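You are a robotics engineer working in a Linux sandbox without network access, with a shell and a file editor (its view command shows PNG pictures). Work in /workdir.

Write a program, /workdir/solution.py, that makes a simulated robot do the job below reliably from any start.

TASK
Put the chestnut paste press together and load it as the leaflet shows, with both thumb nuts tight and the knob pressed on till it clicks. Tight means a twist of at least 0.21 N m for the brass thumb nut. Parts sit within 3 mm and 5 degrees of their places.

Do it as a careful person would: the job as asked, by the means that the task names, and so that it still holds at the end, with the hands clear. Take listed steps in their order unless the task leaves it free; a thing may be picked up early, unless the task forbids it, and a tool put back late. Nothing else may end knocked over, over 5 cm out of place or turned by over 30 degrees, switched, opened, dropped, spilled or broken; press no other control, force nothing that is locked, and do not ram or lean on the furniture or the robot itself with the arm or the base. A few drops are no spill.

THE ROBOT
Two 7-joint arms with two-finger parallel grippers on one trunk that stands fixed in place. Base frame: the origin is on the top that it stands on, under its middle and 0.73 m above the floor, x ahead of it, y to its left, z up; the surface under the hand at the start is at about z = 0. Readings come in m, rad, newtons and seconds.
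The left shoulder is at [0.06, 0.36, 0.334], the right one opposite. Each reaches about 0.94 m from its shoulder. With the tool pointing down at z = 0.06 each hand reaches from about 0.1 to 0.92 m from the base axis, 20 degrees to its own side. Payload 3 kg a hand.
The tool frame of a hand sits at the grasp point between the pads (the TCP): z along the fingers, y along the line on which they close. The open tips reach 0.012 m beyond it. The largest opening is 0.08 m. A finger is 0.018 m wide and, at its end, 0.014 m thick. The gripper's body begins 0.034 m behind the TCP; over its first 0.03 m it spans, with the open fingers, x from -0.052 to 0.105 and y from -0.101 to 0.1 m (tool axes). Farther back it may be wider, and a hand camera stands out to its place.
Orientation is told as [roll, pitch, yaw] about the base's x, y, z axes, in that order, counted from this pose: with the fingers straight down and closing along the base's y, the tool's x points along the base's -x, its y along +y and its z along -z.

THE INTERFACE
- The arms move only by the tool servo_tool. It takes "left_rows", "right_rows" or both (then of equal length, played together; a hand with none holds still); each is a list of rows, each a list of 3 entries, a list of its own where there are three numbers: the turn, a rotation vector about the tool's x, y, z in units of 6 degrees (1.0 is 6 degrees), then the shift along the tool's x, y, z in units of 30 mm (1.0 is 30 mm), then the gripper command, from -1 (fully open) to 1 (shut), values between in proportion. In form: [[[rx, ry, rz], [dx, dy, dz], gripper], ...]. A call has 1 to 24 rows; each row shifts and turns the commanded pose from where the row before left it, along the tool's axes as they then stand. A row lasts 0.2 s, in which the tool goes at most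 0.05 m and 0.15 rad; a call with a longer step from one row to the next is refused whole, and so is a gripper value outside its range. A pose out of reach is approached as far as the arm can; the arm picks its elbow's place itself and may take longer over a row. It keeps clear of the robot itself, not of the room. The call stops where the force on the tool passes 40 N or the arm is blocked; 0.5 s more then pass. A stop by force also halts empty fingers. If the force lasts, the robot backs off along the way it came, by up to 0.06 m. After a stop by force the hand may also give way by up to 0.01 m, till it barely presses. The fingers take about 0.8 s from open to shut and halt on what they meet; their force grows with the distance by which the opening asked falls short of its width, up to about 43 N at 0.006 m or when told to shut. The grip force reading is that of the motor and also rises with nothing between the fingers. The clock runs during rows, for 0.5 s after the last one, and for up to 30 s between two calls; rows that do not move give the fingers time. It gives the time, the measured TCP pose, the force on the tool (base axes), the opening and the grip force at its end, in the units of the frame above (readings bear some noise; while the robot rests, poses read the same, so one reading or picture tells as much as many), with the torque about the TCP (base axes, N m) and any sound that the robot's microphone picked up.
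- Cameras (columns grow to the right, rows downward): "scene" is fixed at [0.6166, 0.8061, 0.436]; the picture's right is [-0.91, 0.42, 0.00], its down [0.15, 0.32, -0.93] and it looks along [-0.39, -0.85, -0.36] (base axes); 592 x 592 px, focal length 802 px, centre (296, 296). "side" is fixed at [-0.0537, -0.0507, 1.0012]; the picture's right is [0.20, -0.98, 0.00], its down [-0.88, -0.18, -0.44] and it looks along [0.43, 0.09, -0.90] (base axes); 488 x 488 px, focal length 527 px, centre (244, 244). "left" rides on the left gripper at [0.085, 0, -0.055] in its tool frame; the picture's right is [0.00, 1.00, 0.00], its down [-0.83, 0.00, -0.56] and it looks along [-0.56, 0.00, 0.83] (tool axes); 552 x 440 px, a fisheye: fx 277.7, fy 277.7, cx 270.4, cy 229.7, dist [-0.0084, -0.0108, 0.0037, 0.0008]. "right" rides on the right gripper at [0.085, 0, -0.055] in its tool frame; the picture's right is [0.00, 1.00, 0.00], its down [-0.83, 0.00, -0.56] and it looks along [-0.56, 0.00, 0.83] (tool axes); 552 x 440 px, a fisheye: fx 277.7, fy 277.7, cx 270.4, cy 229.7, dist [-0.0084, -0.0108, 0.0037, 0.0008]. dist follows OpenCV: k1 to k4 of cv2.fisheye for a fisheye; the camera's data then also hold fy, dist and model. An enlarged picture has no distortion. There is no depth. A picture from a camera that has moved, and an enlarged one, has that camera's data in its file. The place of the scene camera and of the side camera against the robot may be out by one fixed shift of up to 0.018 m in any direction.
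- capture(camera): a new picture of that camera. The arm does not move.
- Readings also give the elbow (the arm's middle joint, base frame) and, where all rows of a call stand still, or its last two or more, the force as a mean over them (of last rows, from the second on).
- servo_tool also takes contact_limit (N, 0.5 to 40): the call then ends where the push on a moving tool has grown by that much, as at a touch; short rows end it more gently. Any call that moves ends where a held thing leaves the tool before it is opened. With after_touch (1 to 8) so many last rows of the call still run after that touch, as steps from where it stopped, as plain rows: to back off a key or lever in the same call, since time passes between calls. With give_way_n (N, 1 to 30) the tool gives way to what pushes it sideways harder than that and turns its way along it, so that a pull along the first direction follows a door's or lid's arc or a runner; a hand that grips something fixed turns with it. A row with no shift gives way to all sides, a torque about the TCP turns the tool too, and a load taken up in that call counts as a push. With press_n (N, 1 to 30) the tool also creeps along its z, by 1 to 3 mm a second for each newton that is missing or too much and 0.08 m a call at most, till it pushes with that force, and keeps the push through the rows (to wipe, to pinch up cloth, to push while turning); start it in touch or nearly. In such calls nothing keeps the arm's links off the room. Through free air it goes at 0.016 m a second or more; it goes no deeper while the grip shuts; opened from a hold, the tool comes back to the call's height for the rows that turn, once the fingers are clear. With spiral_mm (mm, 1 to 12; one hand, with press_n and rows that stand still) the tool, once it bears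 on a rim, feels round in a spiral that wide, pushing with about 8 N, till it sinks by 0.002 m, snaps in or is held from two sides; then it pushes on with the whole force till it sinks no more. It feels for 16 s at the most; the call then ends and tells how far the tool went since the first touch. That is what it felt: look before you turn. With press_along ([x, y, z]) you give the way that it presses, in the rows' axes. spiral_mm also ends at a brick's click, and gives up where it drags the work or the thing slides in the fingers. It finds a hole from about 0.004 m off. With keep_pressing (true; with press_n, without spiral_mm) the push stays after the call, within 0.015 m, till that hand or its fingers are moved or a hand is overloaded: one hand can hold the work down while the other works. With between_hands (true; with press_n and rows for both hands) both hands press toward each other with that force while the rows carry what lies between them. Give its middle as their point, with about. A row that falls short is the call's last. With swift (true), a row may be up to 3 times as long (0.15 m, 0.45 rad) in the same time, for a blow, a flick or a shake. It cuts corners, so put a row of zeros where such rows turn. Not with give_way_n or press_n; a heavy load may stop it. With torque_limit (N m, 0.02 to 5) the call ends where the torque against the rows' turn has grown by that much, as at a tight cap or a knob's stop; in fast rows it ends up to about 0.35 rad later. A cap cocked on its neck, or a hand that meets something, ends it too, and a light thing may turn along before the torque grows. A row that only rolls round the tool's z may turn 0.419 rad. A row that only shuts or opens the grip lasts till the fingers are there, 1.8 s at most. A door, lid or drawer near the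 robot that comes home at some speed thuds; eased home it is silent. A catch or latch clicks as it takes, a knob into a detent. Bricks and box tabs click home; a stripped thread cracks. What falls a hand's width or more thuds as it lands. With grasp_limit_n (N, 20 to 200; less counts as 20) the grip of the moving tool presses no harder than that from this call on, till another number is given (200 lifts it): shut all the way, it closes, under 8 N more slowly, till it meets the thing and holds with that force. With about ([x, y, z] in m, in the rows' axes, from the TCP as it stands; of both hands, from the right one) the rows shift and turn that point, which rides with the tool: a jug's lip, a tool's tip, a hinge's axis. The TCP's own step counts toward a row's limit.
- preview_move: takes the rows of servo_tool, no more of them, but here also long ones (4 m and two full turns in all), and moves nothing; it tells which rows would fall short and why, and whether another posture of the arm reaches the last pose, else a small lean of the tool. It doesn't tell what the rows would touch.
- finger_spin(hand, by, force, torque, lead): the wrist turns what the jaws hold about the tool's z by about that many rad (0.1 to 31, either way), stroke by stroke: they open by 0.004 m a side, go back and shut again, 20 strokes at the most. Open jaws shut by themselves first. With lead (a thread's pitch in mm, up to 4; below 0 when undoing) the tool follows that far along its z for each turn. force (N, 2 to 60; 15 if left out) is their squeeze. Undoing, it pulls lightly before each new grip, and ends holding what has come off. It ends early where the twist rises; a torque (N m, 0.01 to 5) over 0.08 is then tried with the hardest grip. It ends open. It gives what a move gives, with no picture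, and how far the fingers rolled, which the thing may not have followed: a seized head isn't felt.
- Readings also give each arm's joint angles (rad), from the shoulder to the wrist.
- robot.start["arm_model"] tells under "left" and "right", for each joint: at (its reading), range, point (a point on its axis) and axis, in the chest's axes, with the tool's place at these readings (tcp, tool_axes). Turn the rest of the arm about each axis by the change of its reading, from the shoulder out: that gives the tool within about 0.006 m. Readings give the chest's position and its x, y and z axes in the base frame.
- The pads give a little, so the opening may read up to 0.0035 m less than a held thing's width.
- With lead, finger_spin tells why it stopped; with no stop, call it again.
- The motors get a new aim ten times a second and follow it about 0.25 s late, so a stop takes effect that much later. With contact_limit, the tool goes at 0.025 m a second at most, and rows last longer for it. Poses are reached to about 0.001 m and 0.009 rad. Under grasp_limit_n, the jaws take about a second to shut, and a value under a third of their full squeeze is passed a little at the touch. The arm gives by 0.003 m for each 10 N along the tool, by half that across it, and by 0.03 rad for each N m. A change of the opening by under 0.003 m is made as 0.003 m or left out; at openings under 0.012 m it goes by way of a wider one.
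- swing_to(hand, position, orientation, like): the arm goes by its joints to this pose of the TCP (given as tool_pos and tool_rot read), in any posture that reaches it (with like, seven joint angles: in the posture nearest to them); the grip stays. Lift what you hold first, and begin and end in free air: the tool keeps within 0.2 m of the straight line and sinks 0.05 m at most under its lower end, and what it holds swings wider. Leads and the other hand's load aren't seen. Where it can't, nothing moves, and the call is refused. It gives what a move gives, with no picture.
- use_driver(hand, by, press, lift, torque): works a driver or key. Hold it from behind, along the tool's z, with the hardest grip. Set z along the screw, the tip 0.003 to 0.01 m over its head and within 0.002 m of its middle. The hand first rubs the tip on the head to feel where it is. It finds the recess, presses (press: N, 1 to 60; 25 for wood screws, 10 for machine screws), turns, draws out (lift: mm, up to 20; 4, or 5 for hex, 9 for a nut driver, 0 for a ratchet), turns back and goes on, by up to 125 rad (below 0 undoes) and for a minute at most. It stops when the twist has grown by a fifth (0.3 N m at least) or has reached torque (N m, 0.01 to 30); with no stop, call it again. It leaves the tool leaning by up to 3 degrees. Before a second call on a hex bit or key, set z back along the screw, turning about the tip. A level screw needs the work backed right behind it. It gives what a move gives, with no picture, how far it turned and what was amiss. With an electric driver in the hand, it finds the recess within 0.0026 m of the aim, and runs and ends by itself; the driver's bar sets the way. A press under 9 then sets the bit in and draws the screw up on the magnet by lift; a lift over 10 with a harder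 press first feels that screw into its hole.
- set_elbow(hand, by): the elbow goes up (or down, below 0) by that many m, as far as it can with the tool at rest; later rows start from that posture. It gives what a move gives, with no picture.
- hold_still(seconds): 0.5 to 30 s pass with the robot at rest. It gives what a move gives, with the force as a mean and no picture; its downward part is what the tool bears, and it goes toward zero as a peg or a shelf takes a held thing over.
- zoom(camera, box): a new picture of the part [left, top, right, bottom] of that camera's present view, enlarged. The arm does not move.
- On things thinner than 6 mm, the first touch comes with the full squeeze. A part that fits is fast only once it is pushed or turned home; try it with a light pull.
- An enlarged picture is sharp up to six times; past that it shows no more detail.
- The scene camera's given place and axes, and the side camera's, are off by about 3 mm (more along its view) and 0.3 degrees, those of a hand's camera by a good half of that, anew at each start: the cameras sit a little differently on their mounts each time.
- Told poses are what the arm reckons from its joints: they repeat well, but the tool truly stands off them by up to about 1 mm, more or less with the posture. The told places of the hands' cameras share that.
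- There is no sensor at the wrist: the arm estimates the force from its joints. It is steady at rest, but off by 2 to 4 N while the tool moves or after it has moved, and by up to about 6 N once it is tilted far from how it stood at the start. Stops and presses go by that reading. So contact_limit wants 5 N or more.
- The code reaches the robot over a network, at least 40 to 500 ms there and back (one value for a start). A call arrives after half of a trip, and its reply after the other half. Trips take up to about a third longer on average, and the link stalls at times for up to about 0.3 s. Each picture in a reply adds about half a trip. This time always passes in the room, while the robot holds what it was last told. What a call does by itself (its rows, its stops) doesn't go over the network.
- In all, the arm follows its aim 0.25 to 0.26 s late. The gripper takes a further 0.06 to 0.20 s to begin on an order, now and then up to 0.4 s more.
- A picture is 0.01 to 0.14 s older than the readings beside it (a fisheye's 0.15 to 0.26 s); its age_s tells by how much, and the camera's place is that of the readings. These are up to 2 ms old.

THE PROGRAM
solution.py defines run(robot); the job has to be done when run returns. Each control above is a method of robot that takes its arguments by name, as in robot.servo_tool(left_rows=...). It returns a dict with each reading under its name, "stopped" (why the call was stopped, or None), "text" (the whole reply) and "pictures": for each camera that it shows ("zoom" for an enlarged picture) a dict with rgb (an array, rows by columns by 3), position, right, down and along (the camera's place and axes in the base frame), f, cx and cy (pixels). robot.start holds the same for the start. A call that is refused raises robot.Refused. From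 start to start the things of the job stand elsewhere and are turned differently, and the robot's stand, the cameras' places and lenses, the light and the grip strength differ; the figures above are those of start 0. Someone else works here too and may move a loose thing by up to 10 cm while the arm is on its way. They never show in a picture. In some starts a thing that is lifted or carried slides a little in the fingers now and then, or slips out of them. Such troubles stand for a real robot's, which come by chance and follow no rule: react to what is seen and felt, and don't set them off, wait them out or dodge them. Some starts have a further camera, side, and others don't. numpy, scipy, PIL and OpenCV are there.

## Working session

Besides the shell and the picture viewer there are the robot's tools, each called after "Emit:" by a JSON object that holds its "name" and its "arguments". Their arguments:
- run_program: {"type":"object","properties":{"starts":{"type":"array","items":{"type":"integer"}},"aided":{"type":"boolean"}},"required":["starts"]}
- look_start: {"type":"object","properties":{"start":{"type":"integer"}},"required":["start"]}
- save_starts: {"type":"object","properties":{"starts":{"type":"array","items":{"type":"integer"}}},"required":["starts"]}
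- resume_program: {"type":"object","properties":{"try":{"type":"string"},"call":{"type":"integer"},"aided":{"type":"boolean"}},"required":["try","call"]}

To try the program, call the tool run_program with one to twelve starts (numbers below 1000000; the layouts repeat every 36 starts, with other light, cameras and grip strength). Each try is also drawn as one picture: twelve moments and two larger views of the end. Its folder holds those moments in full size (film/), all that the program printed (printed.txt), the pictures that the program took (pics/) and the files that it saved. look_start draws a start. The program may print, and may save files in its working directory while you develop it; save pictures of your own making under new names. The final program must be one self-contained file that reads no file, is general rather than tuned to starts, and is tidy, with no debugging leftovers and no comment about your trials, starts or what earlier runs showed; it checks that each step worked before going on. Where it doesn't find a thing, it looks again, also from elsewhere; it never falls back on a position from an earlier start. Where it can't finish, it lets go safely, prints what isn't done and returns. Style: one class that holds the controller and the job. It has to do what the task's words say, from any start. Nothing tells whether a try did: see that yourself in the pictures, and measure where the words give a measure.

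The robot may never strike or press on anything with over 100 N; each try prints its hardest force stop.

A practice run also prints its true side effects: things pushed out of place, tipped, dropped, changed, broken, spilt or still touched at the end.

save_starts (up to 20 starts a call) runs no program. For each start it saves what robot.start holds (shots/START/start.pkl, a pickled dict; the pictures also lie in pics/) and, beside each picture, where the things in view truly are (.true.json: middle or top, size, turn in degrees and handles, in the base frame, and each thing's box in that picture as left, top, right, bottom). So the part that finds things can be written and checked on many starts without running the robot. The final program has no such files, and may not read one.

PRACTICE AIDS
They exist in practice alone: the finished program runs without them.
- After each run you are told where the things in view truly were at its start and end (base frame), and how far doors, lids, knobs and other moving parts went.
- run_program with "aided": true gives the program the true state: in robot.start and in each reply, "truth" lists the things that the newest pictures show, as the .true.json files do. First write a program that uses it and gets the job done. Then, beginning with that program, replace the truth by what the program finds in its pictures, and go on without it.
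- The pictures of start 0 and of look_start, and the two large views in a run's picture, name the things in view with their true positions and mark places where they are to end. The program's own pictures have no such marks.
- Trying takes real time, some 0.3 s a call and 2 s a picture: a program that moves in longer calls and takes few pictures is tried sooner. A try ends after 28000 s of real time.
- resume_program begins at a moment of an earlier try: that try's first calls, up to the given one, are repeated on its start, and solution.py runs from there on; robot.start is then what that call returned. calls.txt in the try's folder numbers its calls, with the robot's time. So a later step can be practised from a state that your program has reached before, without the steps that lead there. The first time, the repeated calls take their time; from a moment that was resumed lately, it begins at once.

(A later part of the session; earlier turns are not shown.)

```bash
cd /workdir && python3 dev/story.py 054; grep -n "did not close" runs/054_start52/trace.txt | head -3; awk 'NR>=195 && NR<=330' runs/054_start52/trace.txt | grep -v "survey\|swing_straight" | cut -c1-200 | tail -45
```

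```text
== 054_start49
   ring | inf | #196 S (191,315):0.92 | inf | ROOM knob cpu 146 | inf | #253 S (191,315):0.93 | inf | ROOM nut cpu 134 | inf | #333 S (191,314):0.90 | inf | ROOM drag left [306. 218. 96.1] [-0.9 0.3 -0.3] by [-55.6 -83.1 0. ] to [265.5 194.9] 77 | #403 S (191,314):0.90 | 11.5 r12 | hover | 45.6 r24 R | 4.2 r0
== 054_start52
   cup | 19.6 r24 R | 4.1 r0 | !slip | #105 S (525,-237):0.66 | 4.7 r0
   shelf | 11.6 r0 | !slip | #186 S (197,145):0.58 | inf | ROOM barrel | 11.5 r0 | !gone | #255 S (196,146):0.50 | 14.9 r0 | !the fingers did not close on it | #330 S (196,145):0.50 | 18.3 r0 | !the fingers did not close on it | #402 S (196,145):0.51 | 19.5 r0 | !the fingers did not close on it | #474 S (196,145):0.51 | 25.7 r0 | !the fingers did not close on it | #546 S (196,145):0.50 | 27.0 r0 | !the fingers did not close on it | #618 S (196,145):0.51 | 28.3 l24 R | !the fingers did not close on it | #690 S (196,145):0.51 | 30.3 l24 R | !the fingers did not close on it | #759 S (196,145):0.51 | 33.3 r0 | !the fingers did not close on it | #835 S (196,145):0.51 | 34.2 r0 | !the fingers did not close on it | #907 S (196,145):0.51 | 35.5 l24 R | !the fingers did not close on it | !Not done: shelf, die, ring, barrel, paste, piston, sleeve, sleeve, bar
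== 054_start55
   cup | 22.1 r30 R | !gone | #75 S (107,33,L177):0.66 | 55.2 r48 R | #132 S (481,-269):0.62 | 4.5 l0
   die | 12.9 l0 | hover | 23.0 l12 | !the arm fell short of its aim | #252 S (160,-252):0.76 | 25.9 l30 R | 3.8 r0
   ring | 7.8 r12 | !it does not sit right in the fingers | #378 S (392,299):0.95 | 6.5 r0
   barrel | 3.6 l0 | !slip | #469 S (306,-350,L89):0.26 | 47.0 l10 R | #557 S (6,602,L94):0.29 | 3.9 l26 R | !gone | #620 S (217,-790):0.19 | 17.6 r24 R | !gone | #684 S (477,-294,L90):0.24 | 6.3 r49 R | #763 S (271,-151):0.48 | 3.1 l0 | !slip | #843 S (271,-150):0.45 | 2.5 l0
   piston | 2.2 l0 | !slip | #967 S (550,-212):0.59 | 1.9 r0
   nut | 15.0 l12 R | 3.0 l0 | !slip | #1187 S (299,-413):0.80 (250,-293):0.71 | 15.6 l12 R | 3.5 l0 | !slip | #1240 S (299,-413):0.80 (250,-265):0.72 | 15.6 l12 R | 3.5 l0 | 15.0 l12 R | 3.0 l0
== 054_start72
   ring | 6.1 l12 | !it does not sit right in the fingers | #242 S (329,-181):0.94 | 5.5 r0
   barrel | 2.7 r0 | !slip | #317 S (396,25):0.52 | 2.7 l0
   piston | 2.7 l0 | !it has shifted in the fingers | #442 S (327,-210):0.68 | 2.5 l0
239:shelf: the fingers did not close on it
291:shelf: the fingers did not close on it
343:shelf: the fingers did not close on it
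#219 390s   . hover ok r [175.7 152.4  13.5] 1.5 [ 1.9 -0.  -0.6  2.2 -0.   0.9 -3. ] [ 1.3  0.6  0.1  2.3 -0.1  0.3 -3. ]
#220 390s PART shelf moved [-2.5 -2.8  0. ] like 0.59 ERR shelf [ -1.8  -1.2 -10. ] lean 0.1/11 dyaw 0.5
#221 393s   . r go_down<take [173.9 149.9  69.1]  w=23.7 F [ 0.3  0.2 -0.1]   
#222 394s   . r go_down<take [173.  149.3  45.1]  w=23.7 F [ 0.6 -0.3  0.1]   
#223 394s PART shelf moved [0. 0. 0.] like 0.29 ERR shelf [ -1.9  -1.2 -10. ] lean 0.1/11 dyaw 0.5
shelf: the shelf is not where it was
#224 396s   . r grip<free_hand [173.1 149.3  45.1]  w=31.7 F [ 0.6 -0.3  0. ]   
#225 398s   . r rise<free_hand [173.8 149.7 277.8]  w=31.7 F [ 0.6  0.1 -0.7]   
#255 434s SURVEY cpu 37 base [294.1 150.8] 87 shelf(196,146):0.50 bar(283,433):0.72 ring(603,-202):0.90 die(341,-158):0.78 paste(422,192):0.83 bush(199,-279):0.92 nut(336,-54):0.78 nut(262,-46):0.77 k
#255 434s rss 478 ===== shelf
#255 434s PLAN shelf cost 14.9 right tilt 0 pick 2.6 put 11.7  cpu 6
#258 473s   . r grip [  91.6 -809.1  747.3]  w=23.7 F [ 0.8 -1.  -0.9]   
#262 482s   . r hover [175.1 152.9 281.4]  w=23.7 F [-1.   0.1 -0.4]   
#263 482s   . hover ok r [175.5 152.8  28.5] 2.6 [ 1.8 -0.  -0.5  2.2 -0.   0.9  0.1] [ 1.3  0.5  0.   2.3 -0.   0.4  0.1]
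#264 482s PART shelf moved [-1.2 -0.3  0. ] like 0.69 ERR shelf [-1.   1.1  5. ] lean 0.2/11 dyaw 0.4
#265 484s   . r go_down<take [174.9 152.6  83.8]  w=23.7 F [ 0.2  0.  -0.2]   
#266 485s   . r go_down<take [174.4 152.5  61.1]  w=23.7 F [ 0.  -0.6 -0.4]   
#267 485s PART shelf moved [ 0.5 -1.5  0. ] like 0.39 ERR shelf [0.3 0.1 5. ] lean 0.2/11 dyaw 0.5
#268 487s   . r take [174.8 150.1  40.1]  w=23.7 F [ 0.3 -0.7 -0.3]   
#269 489s   . r take [174.3 151.4  28.1]  w=23.7 F [ 0.4 -0.2 -0.2]   
#270 490s   . r grip<take [174.3 151.4  28.1]  w=0.0 F [ 0.3 -0.1 -0.2]   
shelf: the fingers did not close on it
#271 491s   . r grip<free_hand [174.3 151.3  28. ]  w=8.1 F [ 0.4 -0.1 -0.2]   
#272 494s   . r rise<free_hand [174.8 150.8 277. ]  w=8.1 F [-0.6 -0.7 -0.6]   
#330 589s SURVEY cpu 100 base [293.8 150.7] 88 shelf(196,145):0.50 bar(282,433):0.69 ring(602,-201):0.91 die(341,-157):0.76 paste(422,192):0.82 bush(199,-278):0.90 nut(335,-54):0.81 nut(262,-46):0.79 
#330 589s rss 652 ===== shelf
#330 589s PLAN shelf cost 18.3 right tilt 0 pick 8.3 put 10.0  cpu 6
#332 623s   . r grip [430.1 -30.5 366.7]  w=23.7 F [-0.8 -1.2 -0.9]   
#334 629s   . r hover [176.  152.6 281.6]  w=23.7 F [-0.1 -1.1 -0.1]   
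#335 629s   . hover ok r [175.4 152.5  28.5] 8.3 [ 1.5 -0.  -0.2  2.2 -0.   0.9 -3. ] [ 1.3  0.5  0.1  2.3 -0.1  0.4 -3. ]
#336 629s PART shelf moved [-1.6 -2.2  0. ] like 0.65 ERR shelf [-1.3 -0.9  5. ] lean 0.2/11 dyaw 0.5
#337 631s   . r go_down<take [173.  150.3  83.8]  w=23.7 F [ 0.1 -0.6 -0.2]   
#338 633s   . r go_down<take [173.8 149.9  60.5]  w=23.7 F [-0.4 -0.2 -0.4]   
#339 633s PART shelf moved [0.7 0.4 0. ] like 0.37 ERR shelf [-0.7 -0.4  5. ] lean 0.2/11 dyaw 0.6
#340 635s   . r take [174.5 150.9  40.3]  w=23.7 F [-0.1 -1.2 -0.6]   
#341 636s   . r take [174.9 150.   28.5]  w=23.7 F [-0.1 -1.1 -1.1]   
#342 637s   . r grip<take [175.  150.   28.5]  w=0.0 F [-0.1 -0.9 -1. ]   
shelf: the fingers did not close on it
#343 639s   . r grip<free_hand [175.  150.   28.5]  w=8.1 F [ 0.  -0.9 -1.1]   
#344 642s   . r rise<free_hand [174.4 150.1 276.6]  w=8.1 F [-0.4 -0.4 -0.7]   
#402 740s SURVEY cpu 98 base [293.8 150.6] 88 shelf(196,145):0.51 bar(283,433):0.68 ring(602,-201):0.91 die(341,-157):0.76 paste(422,192):0.83 bush(198,-278):0.90 nut(335,-54):0.80 nut(262,-46):0.79 k
#402 740s rss 652 ===== shelf
#402 740s PLAN shelf cost 19.5 right tilt 0 pick 9.5 put 10.0  cpu 7
```

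View /workdir/runs/054_start52/film.png

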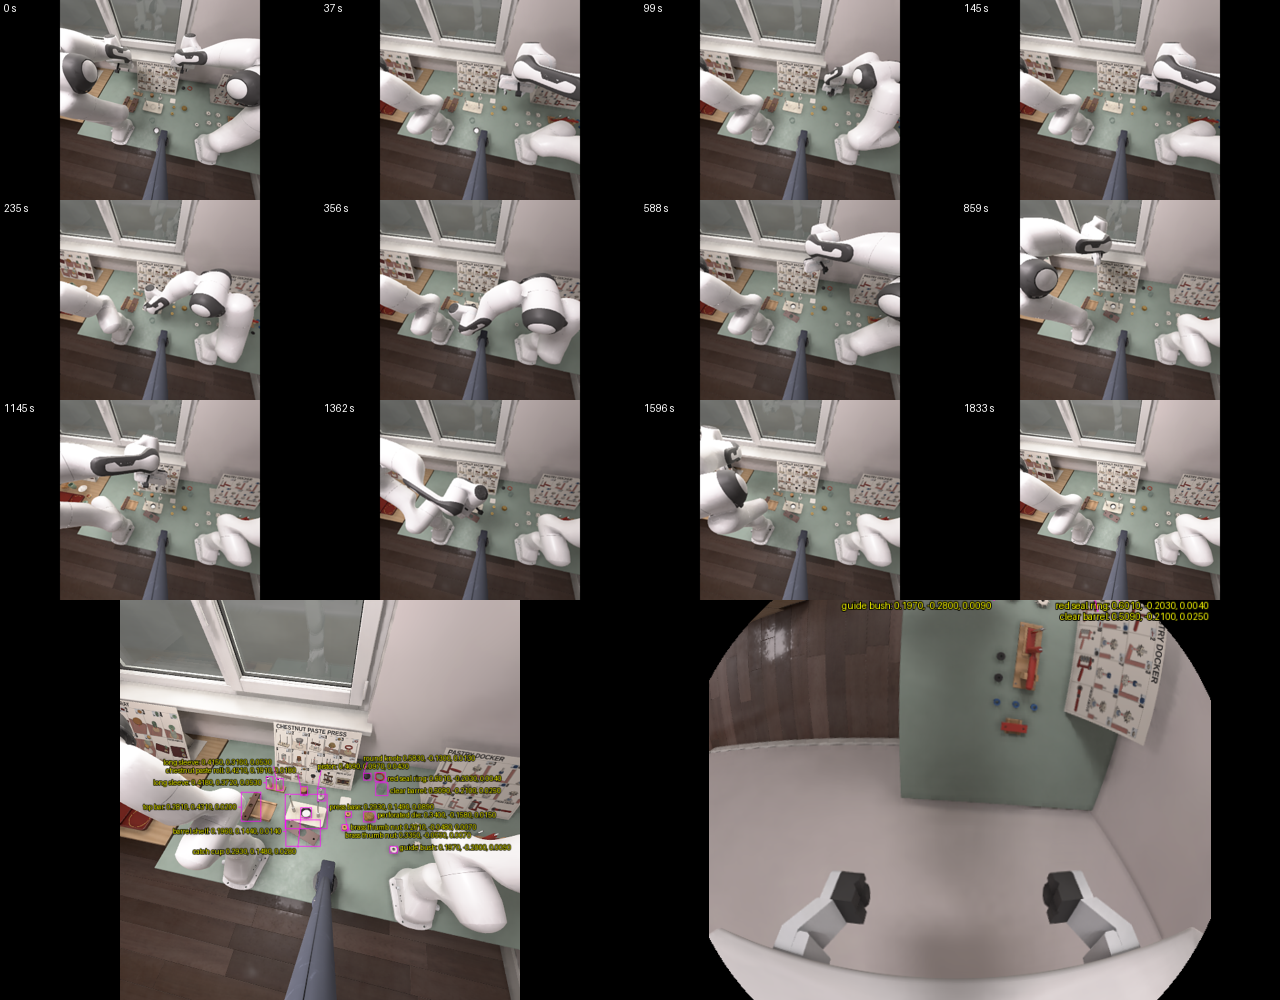

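```bash
cd /workdir && cat src/f_find.py
```

```text
# ----------------------------------------------------------------------------------------------
# Finding parts and obstacles
# ----------------------------------------------------------------------------------------------

def looks(probe, brightness, greenness, warmth, holder=0, leans=(), shiny=False, usual=0.65):
    """The ranges of a part's tints on a circle (radius, z) on top of it, the height of the holder
    on which it may wait, and the other leans at which it may come to rest. A shiny part may also
    be white with glare."""
    return Record(probe=circle(*probe, count=9), rests=sorted({0, holder}), leans=np.multiply(leans, DEG),
                  shiny=shiny, usual=usual, ranges=np.array([brightness, greenness, warmth]).T)


PALE = (-0.3, 1), (-0.1, -0.04), (-0.1, 0.2)
WOOD = (-1.2, 0), (-0.21, -0.11), (0.2, 0.8)
BRASS = (-1, 1), (0.02, 0.13), (0.3, 0.85)
LOOKS = {
    "base": looks((46, 18), *PALE),
    "cup": looks((12, 2.4), (-1, 1), (-0.12, -0.04), (-0.1, 0.12), leans=[73, 180]),
    "shelf": looks((23, 8), *WOOD, holder=15),
    "die": looks((23, 16), *BRASS, leans=[120, 180], shiny=True),
    "ring": looks((23.5, 7), (-1.2, 0), (-0.45, -0.27), (0.6, 1.2)),
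    "barrel": looks((22, 50), (-0.6, 0.6), (-0.05, 0.02), (-0.1, 0.08), leans=[90], usual=0.4),
    "paste": looks((10, 35), (-0.8, 0.3), (-0.07, 0), (0.45, 0.85), holder=4, leans=[10, 90]),
    "piston": looks((13, 12), *PALE, leans=[102]),
    "sleeve": looks((6.8, 82), *PALE, holder=12, leans=[90]),
    "bar": looks((14, 10), *WOOD, holder=15),
    "bush": looks((11, 18), *PALE, leans=[62, 90, 180]),
    "nut": looks((9.5, 14), *BRASS, leans=[90, 180], shiny=True),
    "knob": looks((10, 23), (-1.8, -0.35), (-0.12, -0.06), (-0.08, 0.12), leans=[62, 90, 180]),
}
PERCHES = (9, 18)
PRESS_SPREAD = (2, 2, 1, 0.2, 0.2, 1)
SEAT_PLAY = lattice((2.4, 2.4, 0), 0.25)


def tint_match(view, kind, probes):
    """How well the colour on some circles of points suits a kind of part, from 0 to 1."""
    if kind not in view.matches:
        off = (view.tints - np.clip(view.tints, *LOOKS[kind].ranges)) * np.float32([4, 40, 10])
        glare = (view.rgb[..., 0] > 235) * np.float32(0.8 * LOOKS[kind].shiny)
        view.matches = {kind: np.maximum(np.exp(-(off ** 2).sum(2)), glare)}
    return sample(view.matches[kind], project(view, probes)).mean(-1)


def probe_shown(view, body, others):
    """The points of a body's colour probe that lie in a picture and behind no other body."""
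    points = apply(body.pose, LOOKS[body.kind].probe)
    for other in others if body.kind != "base" else []:
        points = points[~hidden_by(other, points, view.eye[:3, 3])]
    return points[in_sight(view, points)]


def likeness(views, body, others=()):
    """How well edges and colour in the pictures bear a body out, from 0 to 1."""
    total, count, tints = 0, 0, []
    for view in views:
        edges = edges_shown(view, body, others)
        if len(edges):
            total += agreement(view, edges, np.zeros((1, 3)), 0)[0, 0]
            count += len(edges)
            probe = probe_shown(view, body, others)
            tints += [tint_match(view, body.kind, probe)] if len(probe) > 2 else []
    if not tints:
        return 0
    return total / (count + 0.03 * len(SHAPES[body.kind].creases)) * np.sqrt((max(tints) + np.mean(tints)) / 2)


def edge_shares(views, kind, stances, places, spacing):
    """For each of a part's stances at each of some places: the share of its edges that the pictures bear out."""
    sums = np.zeros((len(stances), 2, len(places)))
    patches = places[:, 0] // 120 * 100 + places[:, 1] // 120
    for view in views:
        seen = in_sight(view, places + apply(stances[0], (0, 0, SHAPES[kind].height / 2)))
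        for patch in np.unique(patches[seen]):
            some = np.flatnonzero(seen & (patches == patch))
            middle = places[some].mean(0)
            for stance, total in zip(stances, sums):
                edges = edges_seen(Record(kind=kind, pose=shifted(stance, middle)), view.eye[:3, 3])
                edges = edges[np.linspace(0, len(edges) - 1, 120).astype(int)]
                total[:, some] += agreement(view, edges, places[some] - middle, spacing / 2)
    return sums[:, 0] / (sums[:, 1] + 20)


def rough_places(views, backdrop, kind, lean, places, spacing):
    """The four likeliest of some places for a part that rests at a lean, as poses."""
    on_side = FALLEN < lean < UPSIDE_DOWN
    yaws = range(0, 180, 5) if SHAPES[kind].slab else range(0, 360, 8 if on_side else 45 if 0 < lean < FALLEN else 360)
    stances = [resting(kind, lean, yaw * DEG) for yaw in yaws]
    probe = (circle(3, apply(stances[0], (0, 0, SHAPES[kind].height / 2))[2], count=9) if on_side
             else apply(stances[0], LOOKS[kind].probe))
    tints = np.zeros(len(places))
    for view in views:
        seen = in_sight(view, places + probe.mean(0))
        tints[seen] = np.maximum(tints[seen], tint_match(view, kind, places[seen, None] + probe))
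    places, tints = places[tints > 0.45], tints[tints > 0.45]
    now, before = (edge_shares(some, kind, stances, places, spacing) for some in (views, backdrop))
    scores = np.sqrt(tints) * (now - np.maximum(before, 0))
    best, poses = scores.max(0), []
    while len(poses) < 4 and best.max(initial=0) > 0.02:
        at = best.argmax()
        poses.append(shifted(stances[scores[:, at].argmax()], places[at]))
        best[norm(places[:, :2] - places[at, :2]) < 12] = 0
    return poses


def find(views, kind, allowed, rests, backdrop=()):
    """The parts of a kind that may be on the allowed cells of the map, resting at a height and a lean.
    What the pictures of a backdrop show as well does not count."""
    found = []
    for z, lean in rests:
        stride = 2 if SHAPES[kind].slab or lean or z in PERCHES else 1
        places = cell_middles(z)[::stride, ::stride][allowed[::stride, ::stride]]
        for pose in rough_places(views, backdrop, kind, lean, places, stride * CELL):
            body = Record(kind=kind, pose=pose)
            sway, swivel = 4 * (lean > 0 or z in PERCHES), 3 if SHAPES[kind].slab else 0
            for _ in range(2 if sway else 0):
                fit(views, [group([body], (4, 4, 4, 6, 6, swivel))], reaches=(4, 4, 3, 3, 2))
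            fit(views, [group([body], (3, 3, 2, sway, sway, swivel))], reaches=(2, 2, 1.5, 1, 1))
            body.likeness = likeness(views, body) - max(likeness(backdrop, body), 0)
            body.likeness /= 1 + ((body.pose[2, 3] + 1 - pose[2, 3]) / 18) ** 2
            found.append(body)
    return found


def settled(part):
    """A part's pose, brought onto the table or its holder if it was seen close to one of them."""
    lowest = corners_of(part.kind, part.pose)[:, 2].min() if lean_of(part.pose) > 4 * DEG else part.pose[2, 3]
    sag = min((rest - lowest for rest in LOOKS[part.kind].rests), key=abs)
    return raised(part.pose, sag if sag > -5 else 0)


def sighted(view, part, others, least):
    """A part's pose as one close picture shows it; None if its likeness there is under least,
    unless its edges alone leave no doubt."""
    seen = Record(kind=part.kind, pose=part.pose)
    if len(probe_shown(view, part, others)) < 5:
        return part.pose
    seen.pose = shifted(seen.pose, best_shift(view, [seen], lattice((8, 8, 0), 0.5), others))
    lean = 3 if part.kind == "paste" or lean_of(part.pose) > 4 * DEG else 0.3
    fit([view], [group([seen], (3, 3, 2, lean, lean, 2 if SHAPES[part.kind].slab else 0))], others)
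    least *= LOOKS[part.kind].usual * (0.7 if lean_of(part.pose) > FALLEN else 1)
    if likeness([view], seen, others) > least or support(view, [seen], others) > 0.5:
        return settled(seen)
    return None


def press_in(view, press, reach, others=()):
    """A press as one close picture shows it: the whole within reach of where it was, and each part
    within the play of its seat."""
    kept = moved_press(press, press[0].pose)
    shift = best_shift(view, kept, lattice((reach, reach, 0), reach / 8), others, reach / 12)
    slid = moved_press(press, shifted(press[0].pose, shift))
    for whole in (kept, slid):
        fit([view], [group(whole, PRESS_SPREAD)], others, reaches=(1.2, 0.9, 0.6, 0.45))
    seen = slid if support(view, slid, others) > 1.1 * support(view, kept, others) + 0.02 else kept
    for part in seen[:0:-1]:
        part.pose = shifted(part.pose, best_shift(view, [part], SEAT_PLAY, [*seen, *others], 0.2, 1))
    plays = [group([part], play_of(part.kind)) for part in seen[1:]]
    fit([view], [group(seen, PRESS_SPREAD), *plays], others, reaches=(0.6, 0.45, 0.3, 0.25, 0.2, 0.2))
    return seen


def play_of(kind):
    lean = 1.5 if kind in ("paste", "piston", "knob") else 0
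    return 0.5, 0.5, 0.4, lean, lean, 0.3 if SHAPES[kind].slab else 0


def table_mask(view):
    _, greenness, warmth = view.tints.transpose(2, 0, 1)
    mask = (abs(greenness) < 0.035) & (abs(warmth) < 0.22) & (view.rgb.max(2) < 220) & (view.open > 0)
    return cv2.morphologyEx(mask.astype(np.uint8), cv2.MORPH_OPEN, np.ones((5, 5), np.uint8))


def carved_heights(views):
    """How high things may be at most: where a picture shows the table, all in front of it is free."""
    heights = np.full(MAP_SIZE, TALLEST, np.float32)
    masks = [table_mask(view) for view in views]
    for z in (0, 8, 16, 25, 35, 50, 65, 80, 100, 125, 150, 180, 220):
        for view, mask in zip(views, masks):
            unknown = heights == TALLEST
            heights[unknown] = np.where(sample(mask, project(view, cell_middles(z)[unknown])), z, TALLEST)
    return heights


def room_of(views, holders):
    """The bare table, the walls and the window sill, the leaflets that lean back, and lesser things,
    among them the holders that are known already."""
    heights = carved_heights(views)
    x, y, _ = cell_middles(0).transpose(2, 0, 1)
    bare = heights == 0
    ahead = (x > ROBOT_FRONT) & ~bare
    leaning = ahead & cv2.morphologyEx((~bare).astype(np.uint8), cv2.MORPH_OPEN, np.ones((85, 85))).astype(bool)
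    leaning = grown(leaning, 12) & ahead
    foot = np.maximum.accumulate(np.where(leaning, -np.inf, x), 0)
    ramps = np.where(leaning, np.minimum(heights - LEAFLET_SLOPE * x, 12 - LEAFLET_SLOPE * foot), -np.inf)
    heights[leaning] = np.minimum(np.maximum.accumulate(ramps, 0) + LEAFLET_SLOPE * x, TALLEST)[leaning]
    heights[~ahead] = 0
    back = x[bare.sum(1) > 40].max()
    walls = (x > back - 5) | (y < y[:, bare.sum(0) > 15].min() + 5)
    heights[walls & (y > MAP_CORNER[1] + 20)] = 2000
    ground = ~leaning & ~walls
    return Record(heights=heights, brink=back - SILL_DEPTH, bare=bare, leaning=leaning, lesser=ahead & ground,
                  holders=holders, within=grown(bare, 90) & ground & (robot_heights() == 0))


def mask_leaflets(view, room):
    some = room.leaning & grown(room.bare, 170) & (room.heights <= TALLEST)
    points = cell_middles(0)[some] + np.outer(room.heights[some], (0, 0, 1))
    pixels = np.round(project(view, points)).astype(int)
    pixels = pixels[((pixels >= 0) & (pixels < view.lens.size)).all(1)]
    cover = np.zeros_like(view.open)
    cover[pixels[:, 1], pixels[:, 0]] = 1
    view.open[cv2.morphologyEx(cover, cv2.MORPH_CLOSE, np.ones((15, 15))) > 0] = 0
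    view.fields = {}


def footprint(body, margin):
    heights = np.zeros(MAP_SIZE, np.float32)
    stamp_part(heights, body.kind, raised(body.pose, 1))
    return grown(heights > 0, margin)


def take_out(room, part):
    """Takes a part out of the room's map and lowers what it rests on to the height of a holder."""
    own = footprint(part, 6)
    if corners_of(part.kind, part.pose)[:, 2].min() > 3 or part.kind == "paste":
        _, labels = cv2.connectedComponents(room.lesser.astype(np.uint8))
        room.holders |= room.lesser & np.isin(labels, labels[own]) & footprint(part, 60)
    else:
        room.bare |= own
    np.minimum(room.heights, HOLDER_TOP, out=room.heights, where=room.lesser & grown(room.holders, 10))
    room.heights[own & (room.heights <= TALLEST)] = 0
```

```bash
cd /workdir && cat src/e_vision.py
```

```text
# ----------------------------------------------------------------------------------------------
# Pictures
# ----------------------------------------------------------------------------------------------

def told_eye(picture):
    """The camera's pose as the robot tells it."""
    axes = Rotation.from_matrix(np.c_[picture["right"], picture["down"], picture["along"]])
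    return frame(1000 * np.array(picture["position"]), axes.as_matrix())


def lens_of(picture):
    return Record(focus=np.array([picture["f"], picture.get("fy", picture["f"])]),
                  centre=np.array([picture["cx"], picture["cy"]]) - 0.5,
                  bends=picture.get("dist"), size=np.array(picture["rgb"].shape[1::-1]))


def through(lens, points):
    """The pixels at which points, given in the camera's axes, appear."""
    flat, depth = points[..., :2], np.maximum(points[..., 2:], 1)
    if lens.bends is None:
        return flat / depth * lens.focus.astype(points.dtype) + lens.centre.astype(points.dtype)
    angle = np.arctan2(norm(flat)[..., None], depth)
    bent = angle * np.polyval([*lens.bends[::-1], 1], angle ** 2)
    return unit(flat) * bent * lens.focus + lens.centre


def project(view, points):
    return through(view.lens, apply(inverse(view.eye), points))


def sample(image, pixels):
    """An image at any array of pixels; zero outside it."""
    flat = pixels.astype(np.float32).reshape(-1, 2)
    table = np.pad(flat, ((0, 1000 - len(flat) % 1000), (0, 0))).reshape(-1, 1000, 2)
    found = cv2.remap(image, table, None, cv2.INTER_LINEAR).reshape(-1, *image.shape[2:])
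    return found[:len(flat)].reshape(pixels.shape[:-1] + image.shape[2:])


def view_of(picture, tool, mount):
    """A picture of a hand camera, with what is worked out from it once."""
    rgb = cv2.GaussianBlur(picture["rgb"].astype(np.float32), (0, 0), 0.8)
    slope = (cv2.Sobel(rgb, -1, 1, 0) + 1j * cv2.Sobel(rgb, -1, 0, 1)) / 8
    power = (abs(slope) ** 2).sum(2)
    grain = np.sqrt(np.percentile(power[power > 0], 35))
    grain_lines = -(slope ** 2).sum(2) / (power + (3 * grain + 1) ** 2)
    view = Record(rgb=rgb, tints=tints_of(rgb), grain=grain, lines=np.dstack([grain_lines.real, grain_lines.imag]),
                  fields={}, matches={}, lens=lens_of(picture), tool=tool, eye=tool @ mount,
                  open=np.zeros(rgb.shape[:2], np.uint8))
    view.open[3:-3, 3:-3] = 1
    return view


def tints_of(rgb):
    """Brightness, greenness and warmth of each pixel, against those of the green table."""
    red, green, blue = np.log(cv2.GaussianBlur(rgb, (0, 0), 1) + 10).transpose(2, 0, 1)
    tints = np.dstack([green, green - (red + blue) / 2, red - blue])
    greenish = tints[(tints[..., 1] > 0.045) & (tints[..., 1] < 0.13) & (tints[..., 2] < 0.4)]
    return tints - (np.median(greenish, 0) if len(greenish) > 3000 else np.float32([5, 0.08, 0.05]))


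def mask_out(view, points):
    cv2.fillConvexPoly(view.open, cv2.convexHull(np.clip(project(view, points), -3000, 3000).astype(np.int32)), 0)
    view.fields = {}


def mask_hand(view, opening):
    for box in finger_boxes(opening) + [(-31, 31, y, y + 40, -50, -33) for y in range(-100, 100, 40)]:
        mask_out(view, apply(view.tool, box_skin(box, 15)))


def in_sight(view, points):
    """Whether points lie in the picture and not behind the hand."""
    return sample(view.open, project(view, points)) > 0


# ----------------------------------------------------------------------------------------------
# Fitting the parts' edges to pictures
# ----------------------------------------------------------------------------------------------

def outline_edges(form, eye):
    """The lines along which turned bodies curve out of an eye's sight."""
    edges = []
    for x, outline in form.lathes:
        bearing, distance = np.arctan2(eye[1], eye[0] - x), np.hypot(eye[1], eye[0] - x)
        for (r0, z0), (r1, z1) in zip(outline, outline[1:] + outline[:1]):
            if abs(z1 - z0) > 3 and r0 and r1:
                level = r0 + (r1 - r0) * (eye[2] - z0) / (z1 - z0)
                if abs(level) < distance:
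                    for angle in bearing + np.array([1, -1]) * np.arccos(level / distance):
                        c, s = np.cos(angle), np.sin(angle)
                        edges.append(line_edge((x + r0 * c, r0 * s, z0), (x + r1 * c, r1 * s, z1)))
    return edges


def hidden_by(body, points, eye, skin=0.25):
    """Whether a body lies between points and the eye."""
    form = SHAPES[body.kind]
    local = inverse(body.pose)
    start = apply(local, points)
    way = apply(local, eye) - start + 1e-9
    hidden = np.zeros(len(points), bool)
    if form.slab:
        a, b, _, top = form.slab
        cuts = (np.array([[(-a, -b, 0)], [(a, b, top)]]) + [[[skin]], [[-skin]]] - start) / way
        enter, leave = np.maximum(cuts.min(0).max(1), 0), np.minimum(cuts.max(0).min(1), 1)
        ends = start[:, :2] + np.array([enter, leave])[..., None] * way[:, :2]
        hidden = enter < leave
        for x, radius in form.holes:
            hidden &= norm(ends - (x, 0)).max(0) > radius + skin
    for x, inner, outer, low, high in form.tubes:
        flat = start[:, :2] - (x, 0)
        cuts = np.clip((np.array([[low + skin], [high - skin]]) - start[:, 2]) / way[:, 2], 0, 1)
        nearest = np.clip(-(flat * way[:, :2]).sum(1) / (way[:, :2] ** 2).sum(1), cuts.min(0), cuts.max(0))
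        radii = norm(flat + np.array([nearest, *cuts])[..., None] * way[:, :2])
        hidden |= ((cuts[0] != cuts[1]) & (radii[0] < outer - skin)
                   & (radii[1:].max(0) > (inner + skin if inner else -1)))
    return hidden


def carried(pose, edges):
    return np.c_[apply(pose, edges[:, :3]), edges[:, 3:] @ pose[:3, :3].T]


def edges_seen(body, eye, others=()):
    """The edges of a body that nothing hides from an eye. The clear barrel shows all of its own."""
    form = SHAPES[body.kind]
    edges = carried(body.pose, np.vstack([form.creases] + outline_edges(form, apply(inverse(body.pose), eye))))
    for other in [body] * (body.kind != "barrel") + [other for other in others if other is not body]:
        edges = edges[~hidden_by(other, edges[:, :3], eye)]
    return edges


def edges_shown(view, body, others=()):
    edges = edges_seen(body, view.eye[:3, 3], others)
    return edges[in_sight(view, edges[:, :3])]


def line_field(view, blur):
    """The direction of the picture's lines, blurred by some pixels, and where they are in sight."""
    blur = max(round(blur, 1), 0.3)
    if blur not in view.fields:
        field = np.dstack([cv2.GaussianBlur(view.lines, (0, 0), blur), np.ones_like(view.open)])
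        view.fields = {blur: (field * view.open[..., None]).astype(np.float32)}
    return view.fields[blur]


def agreement(view, edges, shifts, blur):
    """For each shift of some edges: how many of their points lie on like lines, and are in sight."""
    local = inverse(view.eye)
    points = apply(local, edges[:, :3]).astype(np.float32)
    moves = (shifts @ local[:3, :3].T).astype(np.float32)
    middle = points + moves.mean(0)
    runs = through(view.lens, middle + edges[:, 3:] @ local[:3, :3].T) - through(view.lens, middle)
    runs = (unit(runs) @ (1, 1j)) ** 2
    field = line_field(view, blur * view.lens.focus[0] / norm(middle.mean(0)))
    sums = []
    for some in np.array_split(moves, len(moves) // 4000 + 1):
        found = sample(field, through(view.lens, points + some[:, None]))
        sums.append(np.c_[found[..., 0] @ runs.real + found[..., 1] @ runs.imag, found[..., 2].sum(1)])
    return np.vstack(sums).T


def offsets_to_picture(view, edges, reach):
    """For each edge point: the way across the edge, how far the picture's edge lies along that way
    (looking about reach far) and how distinct it is."""
    points, runs = edges[:, :3], edges[:, 3:]
    rays = points - view.eye[:3, 3]
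    across = unit(np.cross(rays, runs))
    pixel = (norm(rays) / view.lens.focus[0])[:, None]
    width = max(reach / np.median(pixel), 1)
    steps = np.arange(-round(3 * width) - 1, round(3 * width) + 1.1, 0.5)
    paths = points[:, None] + (steps * pixel)[..., None] * across[:, None]
    shades = sum(sample(view.rgb, project(view, paths + (k * pixel * runs)[:, None])) for k in (-2, 0, 2)) / 3
    slope = norm(shades[:, 3:] - shades[:, :-3]) / 1.5
    before, here, after = slope[:, :-2], slope[:, 1:-1], slope[:, 2:]
    places = steps[1:-4] + 0.75 + 0.25 * (before - after) / np.minimum(before - 2 * here + after, -1e-6)
    strength = ((here >= before) & (here > after)) * here ** 2 / (here ** 2 + (3 * view.grain + 1) ** 2)
    rank = strength * (1 + 0.15 * np.log1p(here)) * np.exp(-0.5 * (places / width) ** 2)
    best = np.arange(len(points)), rank.argmax(1)
    found = np.clip(places[best], steps[0], steps[-1])
    return across, found * pixel[:, 0], strength[best] / (1 + (found / width) ** 2) ** 2


def group(bodies, spread):
    """Bodies that move as one. Spread is how far they may be off, in the first one's axes:
    along x, y and z, and about them in degrees."""
    return Record(bodies=bodies, spread=np.multiply(spread, (1, 1, 1, DEG, DEG, DEG)) + 1e-6, moved=np.zeros(6))


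def move_group(members, motion):
    pivot = members.bodies[0].pose
    change = pivot @ frame(motion[:3], turned(motion[3:])) @ inverse(pivot)
    for body in members.bodies:
        body.pose = change @ body.pose
    members.moved += motion


def fit(views, groups, others=(), reaches=(1.2, 0.9, 0.6, 0.45, 0.3, 0.25, 0.2, 0.2)):
    """Moves groups of bodies until their edges lie on those in the pictures."""
    bodies = list({id(body): body for members in groups for body in members.bodies}.values())
    spread = np.concatenate([members.spread for members in groups])
    sights = [(view, body, carried(inverse(body.pose), edges_shown(view, body, [*bodies, *others])))
              for view in views for body in bodies]
    for reach in reaches:
        rows = [np.diag(1 / spread)]
        wanted = [-np.concatenate([members.moved for members in groups]) / spread]
        for view, body, own_edges in sights:
            if not len(own_edges):
                continue
            edges = carried(body.pose, own_edges)
            across, offset, trust = offsets_to_picture(view, edges, reach)
            weight = np.sqrt(trust) / (0.5 + reach)
            effects = []
            for members in groups:
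                pivot = members.bodies[0].pose
                arm, way = apply(inverse(pivot), edges[:, :3]), across @ pivot[:3, :3]
                effects.append(np.c_[way, np.cross(arm, way)] * any(body is b for b in members.bodies))
            rows.append(np.hstack(effects) * weight[:, None])
            wanted.append(offset * weight)
        motions = np.linalg.lstsq(np.vstack(rows) * spread, np.concatenate(wanted), rcond=None)[0] * spread
        for members, motion in zip(groups, motions.reshape(-1, 6)):
            move_group(members, motion)


def best_shift(view, bodies, shifts, others=(), blur=0.3, stiffness=0.001):
    """The one of some shifts that lays bodies best on a picture; stiffness weighs against long ones."""
    scores = -stiffness * norm(shifts) ** 2
    edges = np.vstack([edges_shown(view, body, [*bodies, *others]) for body in bodies])
    if len(edges):
        scores += agreement(view, edges[::len(edges) // 400 + 1], shifts, blur)[0]
    return shifts[scores.argmax()]


def support(view, bodies, others=()):
    """The share of some bodies' edges that a picture bears out."""
    edges = np.vstack([edges_shown(view, body, [*bodies, *others]) for body in bodies])
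    return agreement(view, edges, np.zeros((1, 3)), 0)[0, 0] / (len(edges) + 20) if len(edges) else 0


def lattice(reach, spacing):
    """Points around the origin, as far as reach along x, y and z."""
    ticks = [np.arange(-(far // spacing), far // spacing + 1) * spacing for far in reach]
    return np.stack(np.meshgrid(*ticks, indexing="ij"), -1).reshape(-1, 3)


def mount_error(view):
    """How far the wide open pads appear from where they are, in the tool's axes."""
    pads = Record(kind="pads", pose=view.tool)
    shifts = lattice((9, 5, 9), 0.6) @ view.tool[:3, :3].T
    pads.pose = shifted(pads.pose, best_shift(view, [pads], shifts))
    fit([view], [group([pads], (2, 2, 2, 0, 0, 0))], reaches=(0.6, 0.4, 0.3, 0.3, 0.3))
    return apply(inverse(view.tool), pads.pose[:3, 3])
```

```bash
cd /workdir && cat src/a_geom.py src/c_parts.py
```

```text
"""Assembles and loads the chestnut paste press, in the order of its leaflet.

Lengths are in millimetres and angles in radians; a pose is a 4 x 4 matrix in the base frame.
"""
from copy import copy
from functools import lru_cache
from heapq import heappop, heappush
from itertools import product
from types import SimpleNamespace as Record

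import cv2
import numpy as np
from scipy.spatial.transform import Rotation

DEG = np.pi / 180


# ----------------------------------------------------------------------------------------------
# Poses
# ----------------------------------------------------------------------------------------------

def spin(axis, angle):
    """Rotation matrices about the x (0), y (1) or z (2) axis."""
    angle = np.asarray(angle, float)
    out = np.zeros(angle.shape + (3, 3))
    i, j = (axis + 1) % 3, (axis + 2) % 3
    out[..., axis, axis] = 1
    out[..., i, i] = out[..., j, j] = np.cos(angle)
    out[..., j, i] = np.sin(angle)
    out[..., i, j] = -np.sin(angle)
    return out


def frame(position=(0, 0, 0), rotation=np.eye(3)):
    out = np.eye(4)
    out[:3, :3], out[:3, 3] = rotation, position
    return out


def upright(position, yaw=0.0):
    return frame(position, spin(2, yaw))


def shifted(pose, shift):
    return frame(pose[:3, 3] + shift, pose[:3, :3])


def raised(pose, height):
    return shifted(pose, (0, 0, height))


def apply(pose, points):
    return np.asarray(points) @ pose[:3, :3].T + pose[:3, 3]


def inverse(pose):
    return np.linalg.inv(pose)


def yaw_of(pose):
    return np.arctan2(pose[1, 0] - pose[0, 1], pose[0, 0] + pose[1, 1])


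def lean_of(pose):
    return np.arccos(np.clip(pose[2, 2], -1, 1))


def turn_between(start, goal):
    """The rotation vector from one pose to another, in the first one's axes."""
    return Rotation.from_matrix(start[:3, :3].T @ goal[:3, :3]).as_rotvec()


def turned(vector):
    return Rotation.from_rotvec(vector).as_matrix()


def norm(vectors):
    return np.linalg.norm(vectors, axis=-1)


def unit(vectors):
    return vectors / (norm(vectors)[..., None] + 1e-12)


def circle(radius, z=0, x=0, y=0, count=24):
    angles = (np.arange(count) + 0.5) * 2 * np.pi / count
    return np.c_[x + radius * np.cos(angles), y + radius * np.sin(angles), np.full(count, z)]


FINGERS_DOWN = np.diag([-1.0, 1.0, -1.0])


def tool_axes(yaw, tilt=0.0):
    """The tool turned about the vertical and tilted about the line on which its jaws close."""
    return spin(2, yaw) @ spin(1, tilt) @ FINGERS_DOWN


# ----------------------------------------------------------------------------------------------
# The parts of the press
# ----------------------------------------------------------------------------------------------

POST = 62
POST_TOP = 178
FALLEN = 30 * DEG
UPSIDE_DOWN = 150 * DEG


def line_edge(start, end):
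    """An edge is a row of points, each followed by the direction in which the edge runs there."""
    start, way = np.array(start, float), np.subtract(end, start)
    count = int(norm(way) / 1.5) + 1
    return np.c_[start + np.outer(np.arange(count) + 0.5, way / count), np.tile(unit(way), (count, 1))]


def rim_edge(x, radius, z):
    points = circle(radius, count=int(3 * radius) + 10)
    return np.c_[points + (x, 0, z), np.cross((0, 0, 1), unit(points))]


def slab_edges(a, b, corner, top):
    edges = []
    for z in (0, top):
        for side in (-1, 1):
            edges.append(line_edge((corner - a, side * b, z), (a - corner, side * b, z)))
            edges.append(line_edge((side * a, corner - b, z), (side * a, b - corner, z)))
    return edges


def tubes_of(x, outline):
    """A turned body as a stack of tubes: x, inner and outer radius, underside and top."""
    corners = np.array(outline, float)
    (r0, z0), (r1, z1) = corners.T, np.roll(corners, 1, 0).T
    levels = np.unique(np.r_[z0, *(np.arange(min(a, b), max(a, b), 2.5)
                                   for a, b in zip(z0[r0 != r1], z1[r0 != r1]))])
    tubes = []
    for low, high in zip(levels, levels[1:]):
        z = (low + high) / 2
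        cut = (z0 < z) != (z1 < z)
        radii = r0[cut] + (r1 - r0)[cut] * (z - z0[cut]) / (z1 - z0)[cut]
        tubes.append((x, radii.min(), radii.max(), low, high))
    return tubes


def shape(*lathes, slab=None, holes=()):
    """Turned bodies (x, outline as (radius, z) corners) and a slab with round holes (x, radius).

    A slab is (half length, half width, corner radius, thickness).
    """
    rims = [(x, r, z) for x, outline in lathes for r, z in outline if r]
    rims += [(x, r, z) for x, r in holes for z in (0, slab[3])]
    creases = np.vstack([rim_edge(*rim) for rim in rims] + (slab_edges(*slab) if slab else []))
    poles = [(x, 0, z) for x, outline in lathes for r, z in outline if not r]
    return Record(lathes=lathes, slab=slab, holes=holes, creases=creases, corners=np.vstack([creases[:, :3], *poles]),
                  tubes=np.array([tube for lathe in lathes for tube in tubes_of(*lathe)]).reshape(-1, 5),
                  height=max(z for _, _, z in rims) if slab else max(z for _, z in lathes[0][1]),
                  radius=np.hypot(*slab[:2]) if slab else max(r for _, r, _ in rims))


def turned_part(*outline):
    return shape((0, outline))


POST_OUTLINE = ((0, 18), (7.9, 18), (7.9, 62), (3.95, 62), (3.95, 176.8), (2.8, 178), (0, 178))
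SHAPES = {
    "base": shape((-POST, POST_OUTLINE), (POST, POST_OUTLINE),
                  (0, ((23.8, 18), (27.3, 18), (27.3, 23.5), (23.8, 23.5))), slab=(94.9, 54.8, 12, 18)),
    "cup": turned_part((0, 0), (20.7, 0), (27.1, 21), (25.6, 21), (0, 3)),
    "shelf": shape(slab=(77.9, 27.95, 0, 8), holes=((-POST, 4.9), (0, 18.6), (POST, 4.9))),
    "die": turned_part((0, 0), (17.5, 0), (17.5, 8.5), (27.1, 8.5), (27.1, 15.5), (26.5, 16), (19.6, 16),
                       (19.6, 26.6), (18.4, 30), (0, 30)),
    "ring": turned_part((20.85, 0), (26.5, 0), (26.95, 0.5), (26.95, 6.5), (26.5, 7), (20.85, 7),
                        (20.05, 6.2), (20.05, 0.8)),
    "barrel": turned_part((20.35, 0), (24.7, 0), (24.7, 50), (20.35, 50)),
    "paste": turned_part((0, 0), (17.1, 0), (18.4, 1.3), (18.4, 34), (17.4, 35), (0, 35)),
    "piston": turned_part((0, 0), (19.1, 0), (19.5, 0.7), (19.5, 11.3), (18.7, 12.2), (6.05, 12.2),
                          (6.05, 75.1), (4, 75.1), (4, 84), (3, 85), (0, 85)),
    "sleeve": turned_part((4.6, 0), (8.5, 0), (9, 0.5), (9, 81.5), (8.5, 82), (5.45, 82), (4.6, 81.15)),
    "bar": shape(slab=(77.9, 16.9, 0, 10), holes=((-POST, 4.8), (0, 10.6), (POST, 4.8))),
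    "bush": turned_part((6.6, 0), (9.65, 0), (9.65, 10.3), (15, 10.3), (15, 17.5), (14.5, 18), (7.25, 18),
                        (6.6, 17.35)),
    "nut": turned_part((4.3, 0), (7.9, 0), (7.9, 4.4), (13.95, 4.4), (13.95, 13.5), (13.45, 14), (5.15, 14),
                       (4.3, 13.2)),
    "knob": turned_part((0, 0), (12.9, 0), (12.9, 11.6), (19, 11.6), (19, 19), (17.7, 21.5), (0, 25)),
}

# The foot of the robot's pole and the bracket on it, which may hide a part.
SHAPES["foot"] = shape((17, ((0, -66), (55, -66), (55, -11), (0, -11))), slab=(93, 30, 0, 43))
POLE_FOOT = Record(kind="foot", pose=frame((-17, 0, 66)))

# The edges of the robot's own wide open pads, by which each hand camera is set right.
PAD_LINES = [((8.95, 42.5, 9.9), (8.8, 53.2, 10.3)), ((8.6, 49.5, 9.5), (8.9, 49.4, -3.4)),
             ((8.8, 54.2, 9.1), (9, 54.25, -3.4)), ((7.5, 48, -5.45), (-6.7, 48, -5.4)),
             ((-8.3, 47.2, -5.3), (-8.9, 42.4, -4.8))]
SHAPES["pads"] = Record(lathes=(), tubes=(), slab=None, creases=np.vstack(
    [line_edge(*np.multiply(line, (1, side, 1))) for line in PAD_LINES for side in (1, -1)]))


def leaflet_step(kind, seat, gates, width, tip, at=0, spots=((0, 0),), short=0):
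    """One step of the leaflet.

    The part ends with its underside at the height seat, at the distance at along the line of the
    posts. On the way down it has to pass the gates, each a part that guides it and the height at
    which they meet. It is gripped across width at one of the spots, with the finger tips tip above
    its underside, and is let go short of its seat where the hand cannot follow it all the way.
    Jaws that hold it may read less than its width by some slack.
    """
    return Record(kind=kind, seat=seat, gates=gates, width=width, tip=tip, at=at, spots=spots,
                  short=short, slack=min(7, 0.75 * width))


ON_POSTS = [("base", POST_TOP)]
LEAFLET = [
    leaflet_step("cup", 18, [("base", 23.5)], 54, 7.5),
    leaflet_step("shelf", 62, ON_POSTS, 11.7, 1.5, spots=((0, -22.15), (0, 22.15))),
    leaflet_step("die", 62, [("shelf", 70)], 39, 17),
    leaflet_step("ring", 78, [("die", 92)], 7, 2.5, spots=((0, -23.2), (0, 23.2)), short=12.5),
    leaflet_step("barrel", 85, [("die", 92)], 49.2, 33),
    leaflet_step("paste", 92, [("barrel", 135)], 36.8, 25, short=20),
    leaflet_step("piston", 127, [("barrel", 135)], 12, 57, short=1),
    leaflet_step("sleeve", 70, ON_POSTS, 18, 71, at=-POST),
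    leaflet_step("sleeve", 70, ON_POSTS, 18, 71, at=POST),
    leaflet_step("bar", 152, [("base", 212), *ON_POSTS], 34, 2, spots=((-42, 0), (42, 0))),
    leaflet_step("bush", 152, [("piston", 212), ("piston", 202), ("bar", 162)], 30, 10.5, short=7),
    leaflet_step("nut", 162, ON_POSTS, 28, 3, at=-POST, short=6),
    leaflet_step("nut", 162, ON_POSTS, 28, 3, at=POST, short=6),
    leaflet_step("knob", 203, [("piston", 212)], 38, 5, short=2),
]

# Where a part may be gripped that lies on its side or stands on its head: a height on its axis, and its width there.
SIDE_GRIPS = {"cup": [(16, 54)], "die": [(14, 54)], "barrel": [(34, 49.2)], "paste": [(22, 36.8)],
              "piston": [(62, 12), (45, 12), (28, 12)], "sleeve": [(68, 18), (45, 18)], "bush": [(13, 30)],
              "nut": [(10, 28)], "knob": [(15, 38)]}
HEAD_GRIPS = {"cup": [(16, 53)], "die": [(12, 54)], "bush": [(10, 30)], "nut": [(7, 28)], "knob": [(15, 38)]}


def bounds(body, margin):
    """Points around a body."""
    form = SHAPES[body.kind]
    if form.slab:
        a, b = np.add(form.slab[:2], margin)
        outline = box_skin((-a, a, -b, b, 0, 0), 15)
    else:
        outline = circle(form.radius + margin, count=12)
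    return apply(body.pose, np.vstack([outline, outline + (0, 0, form.height)]))


def corners_of(kind, pose):
    return apply(pose, SHAPES[kind].corners)


def resting(kind, lean, yaw):
    """The pose of a part that rests on the table at a lean, with its middle above the origin."""
    pose = frame(rotation=spin(2, yaw) @ spin(1, lean))
    x, y, _ = apply(pose, (0, 0, SHAPES[kind].height / 2))
    return shifted(pose, (-x, -y, -corners_of(kind, pose)[:, 2].min()))


def levelled(pose):
    return upright(pose[:3, 3] * (1, 1, 0), yaw_of(pose))


def seated(step, base):
    return Record(kind=step.kind, pose=base @ frame((step.at, 0, step.seat)))


def moved_press(press, base):
    """The parts of a press, each in the middle of its seat, with the base in a pose."""
    base = nearest_alike("base", base, press[0].pose)
    return [Record(kind="base", pose=base)] + [seated(step, base) for step in LEAFLET[:len(press) - 1]]


def nearest_alike(kind, pose, other):
    return min(alike(kind, pose), key=lambda pose: norm(turn_between(other, pose)))


def alike(kind, pose):
    """The poses that a part's symmetry makes the same."""
    form = SHAPES[kind]
    flips = kind in ("barrel", "paste", "sleeve") and lean_of(pose) > FALLEN
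    ends = [pose] + [pose @ frame((0, 0, form.height), FINGERS_DOWN)] * int(flips)
    return [end @ upright((0, 0, 0), yaw * DEG) for end in ends for yaw in range(0, 360, 180 if form.slab else 10)]
```

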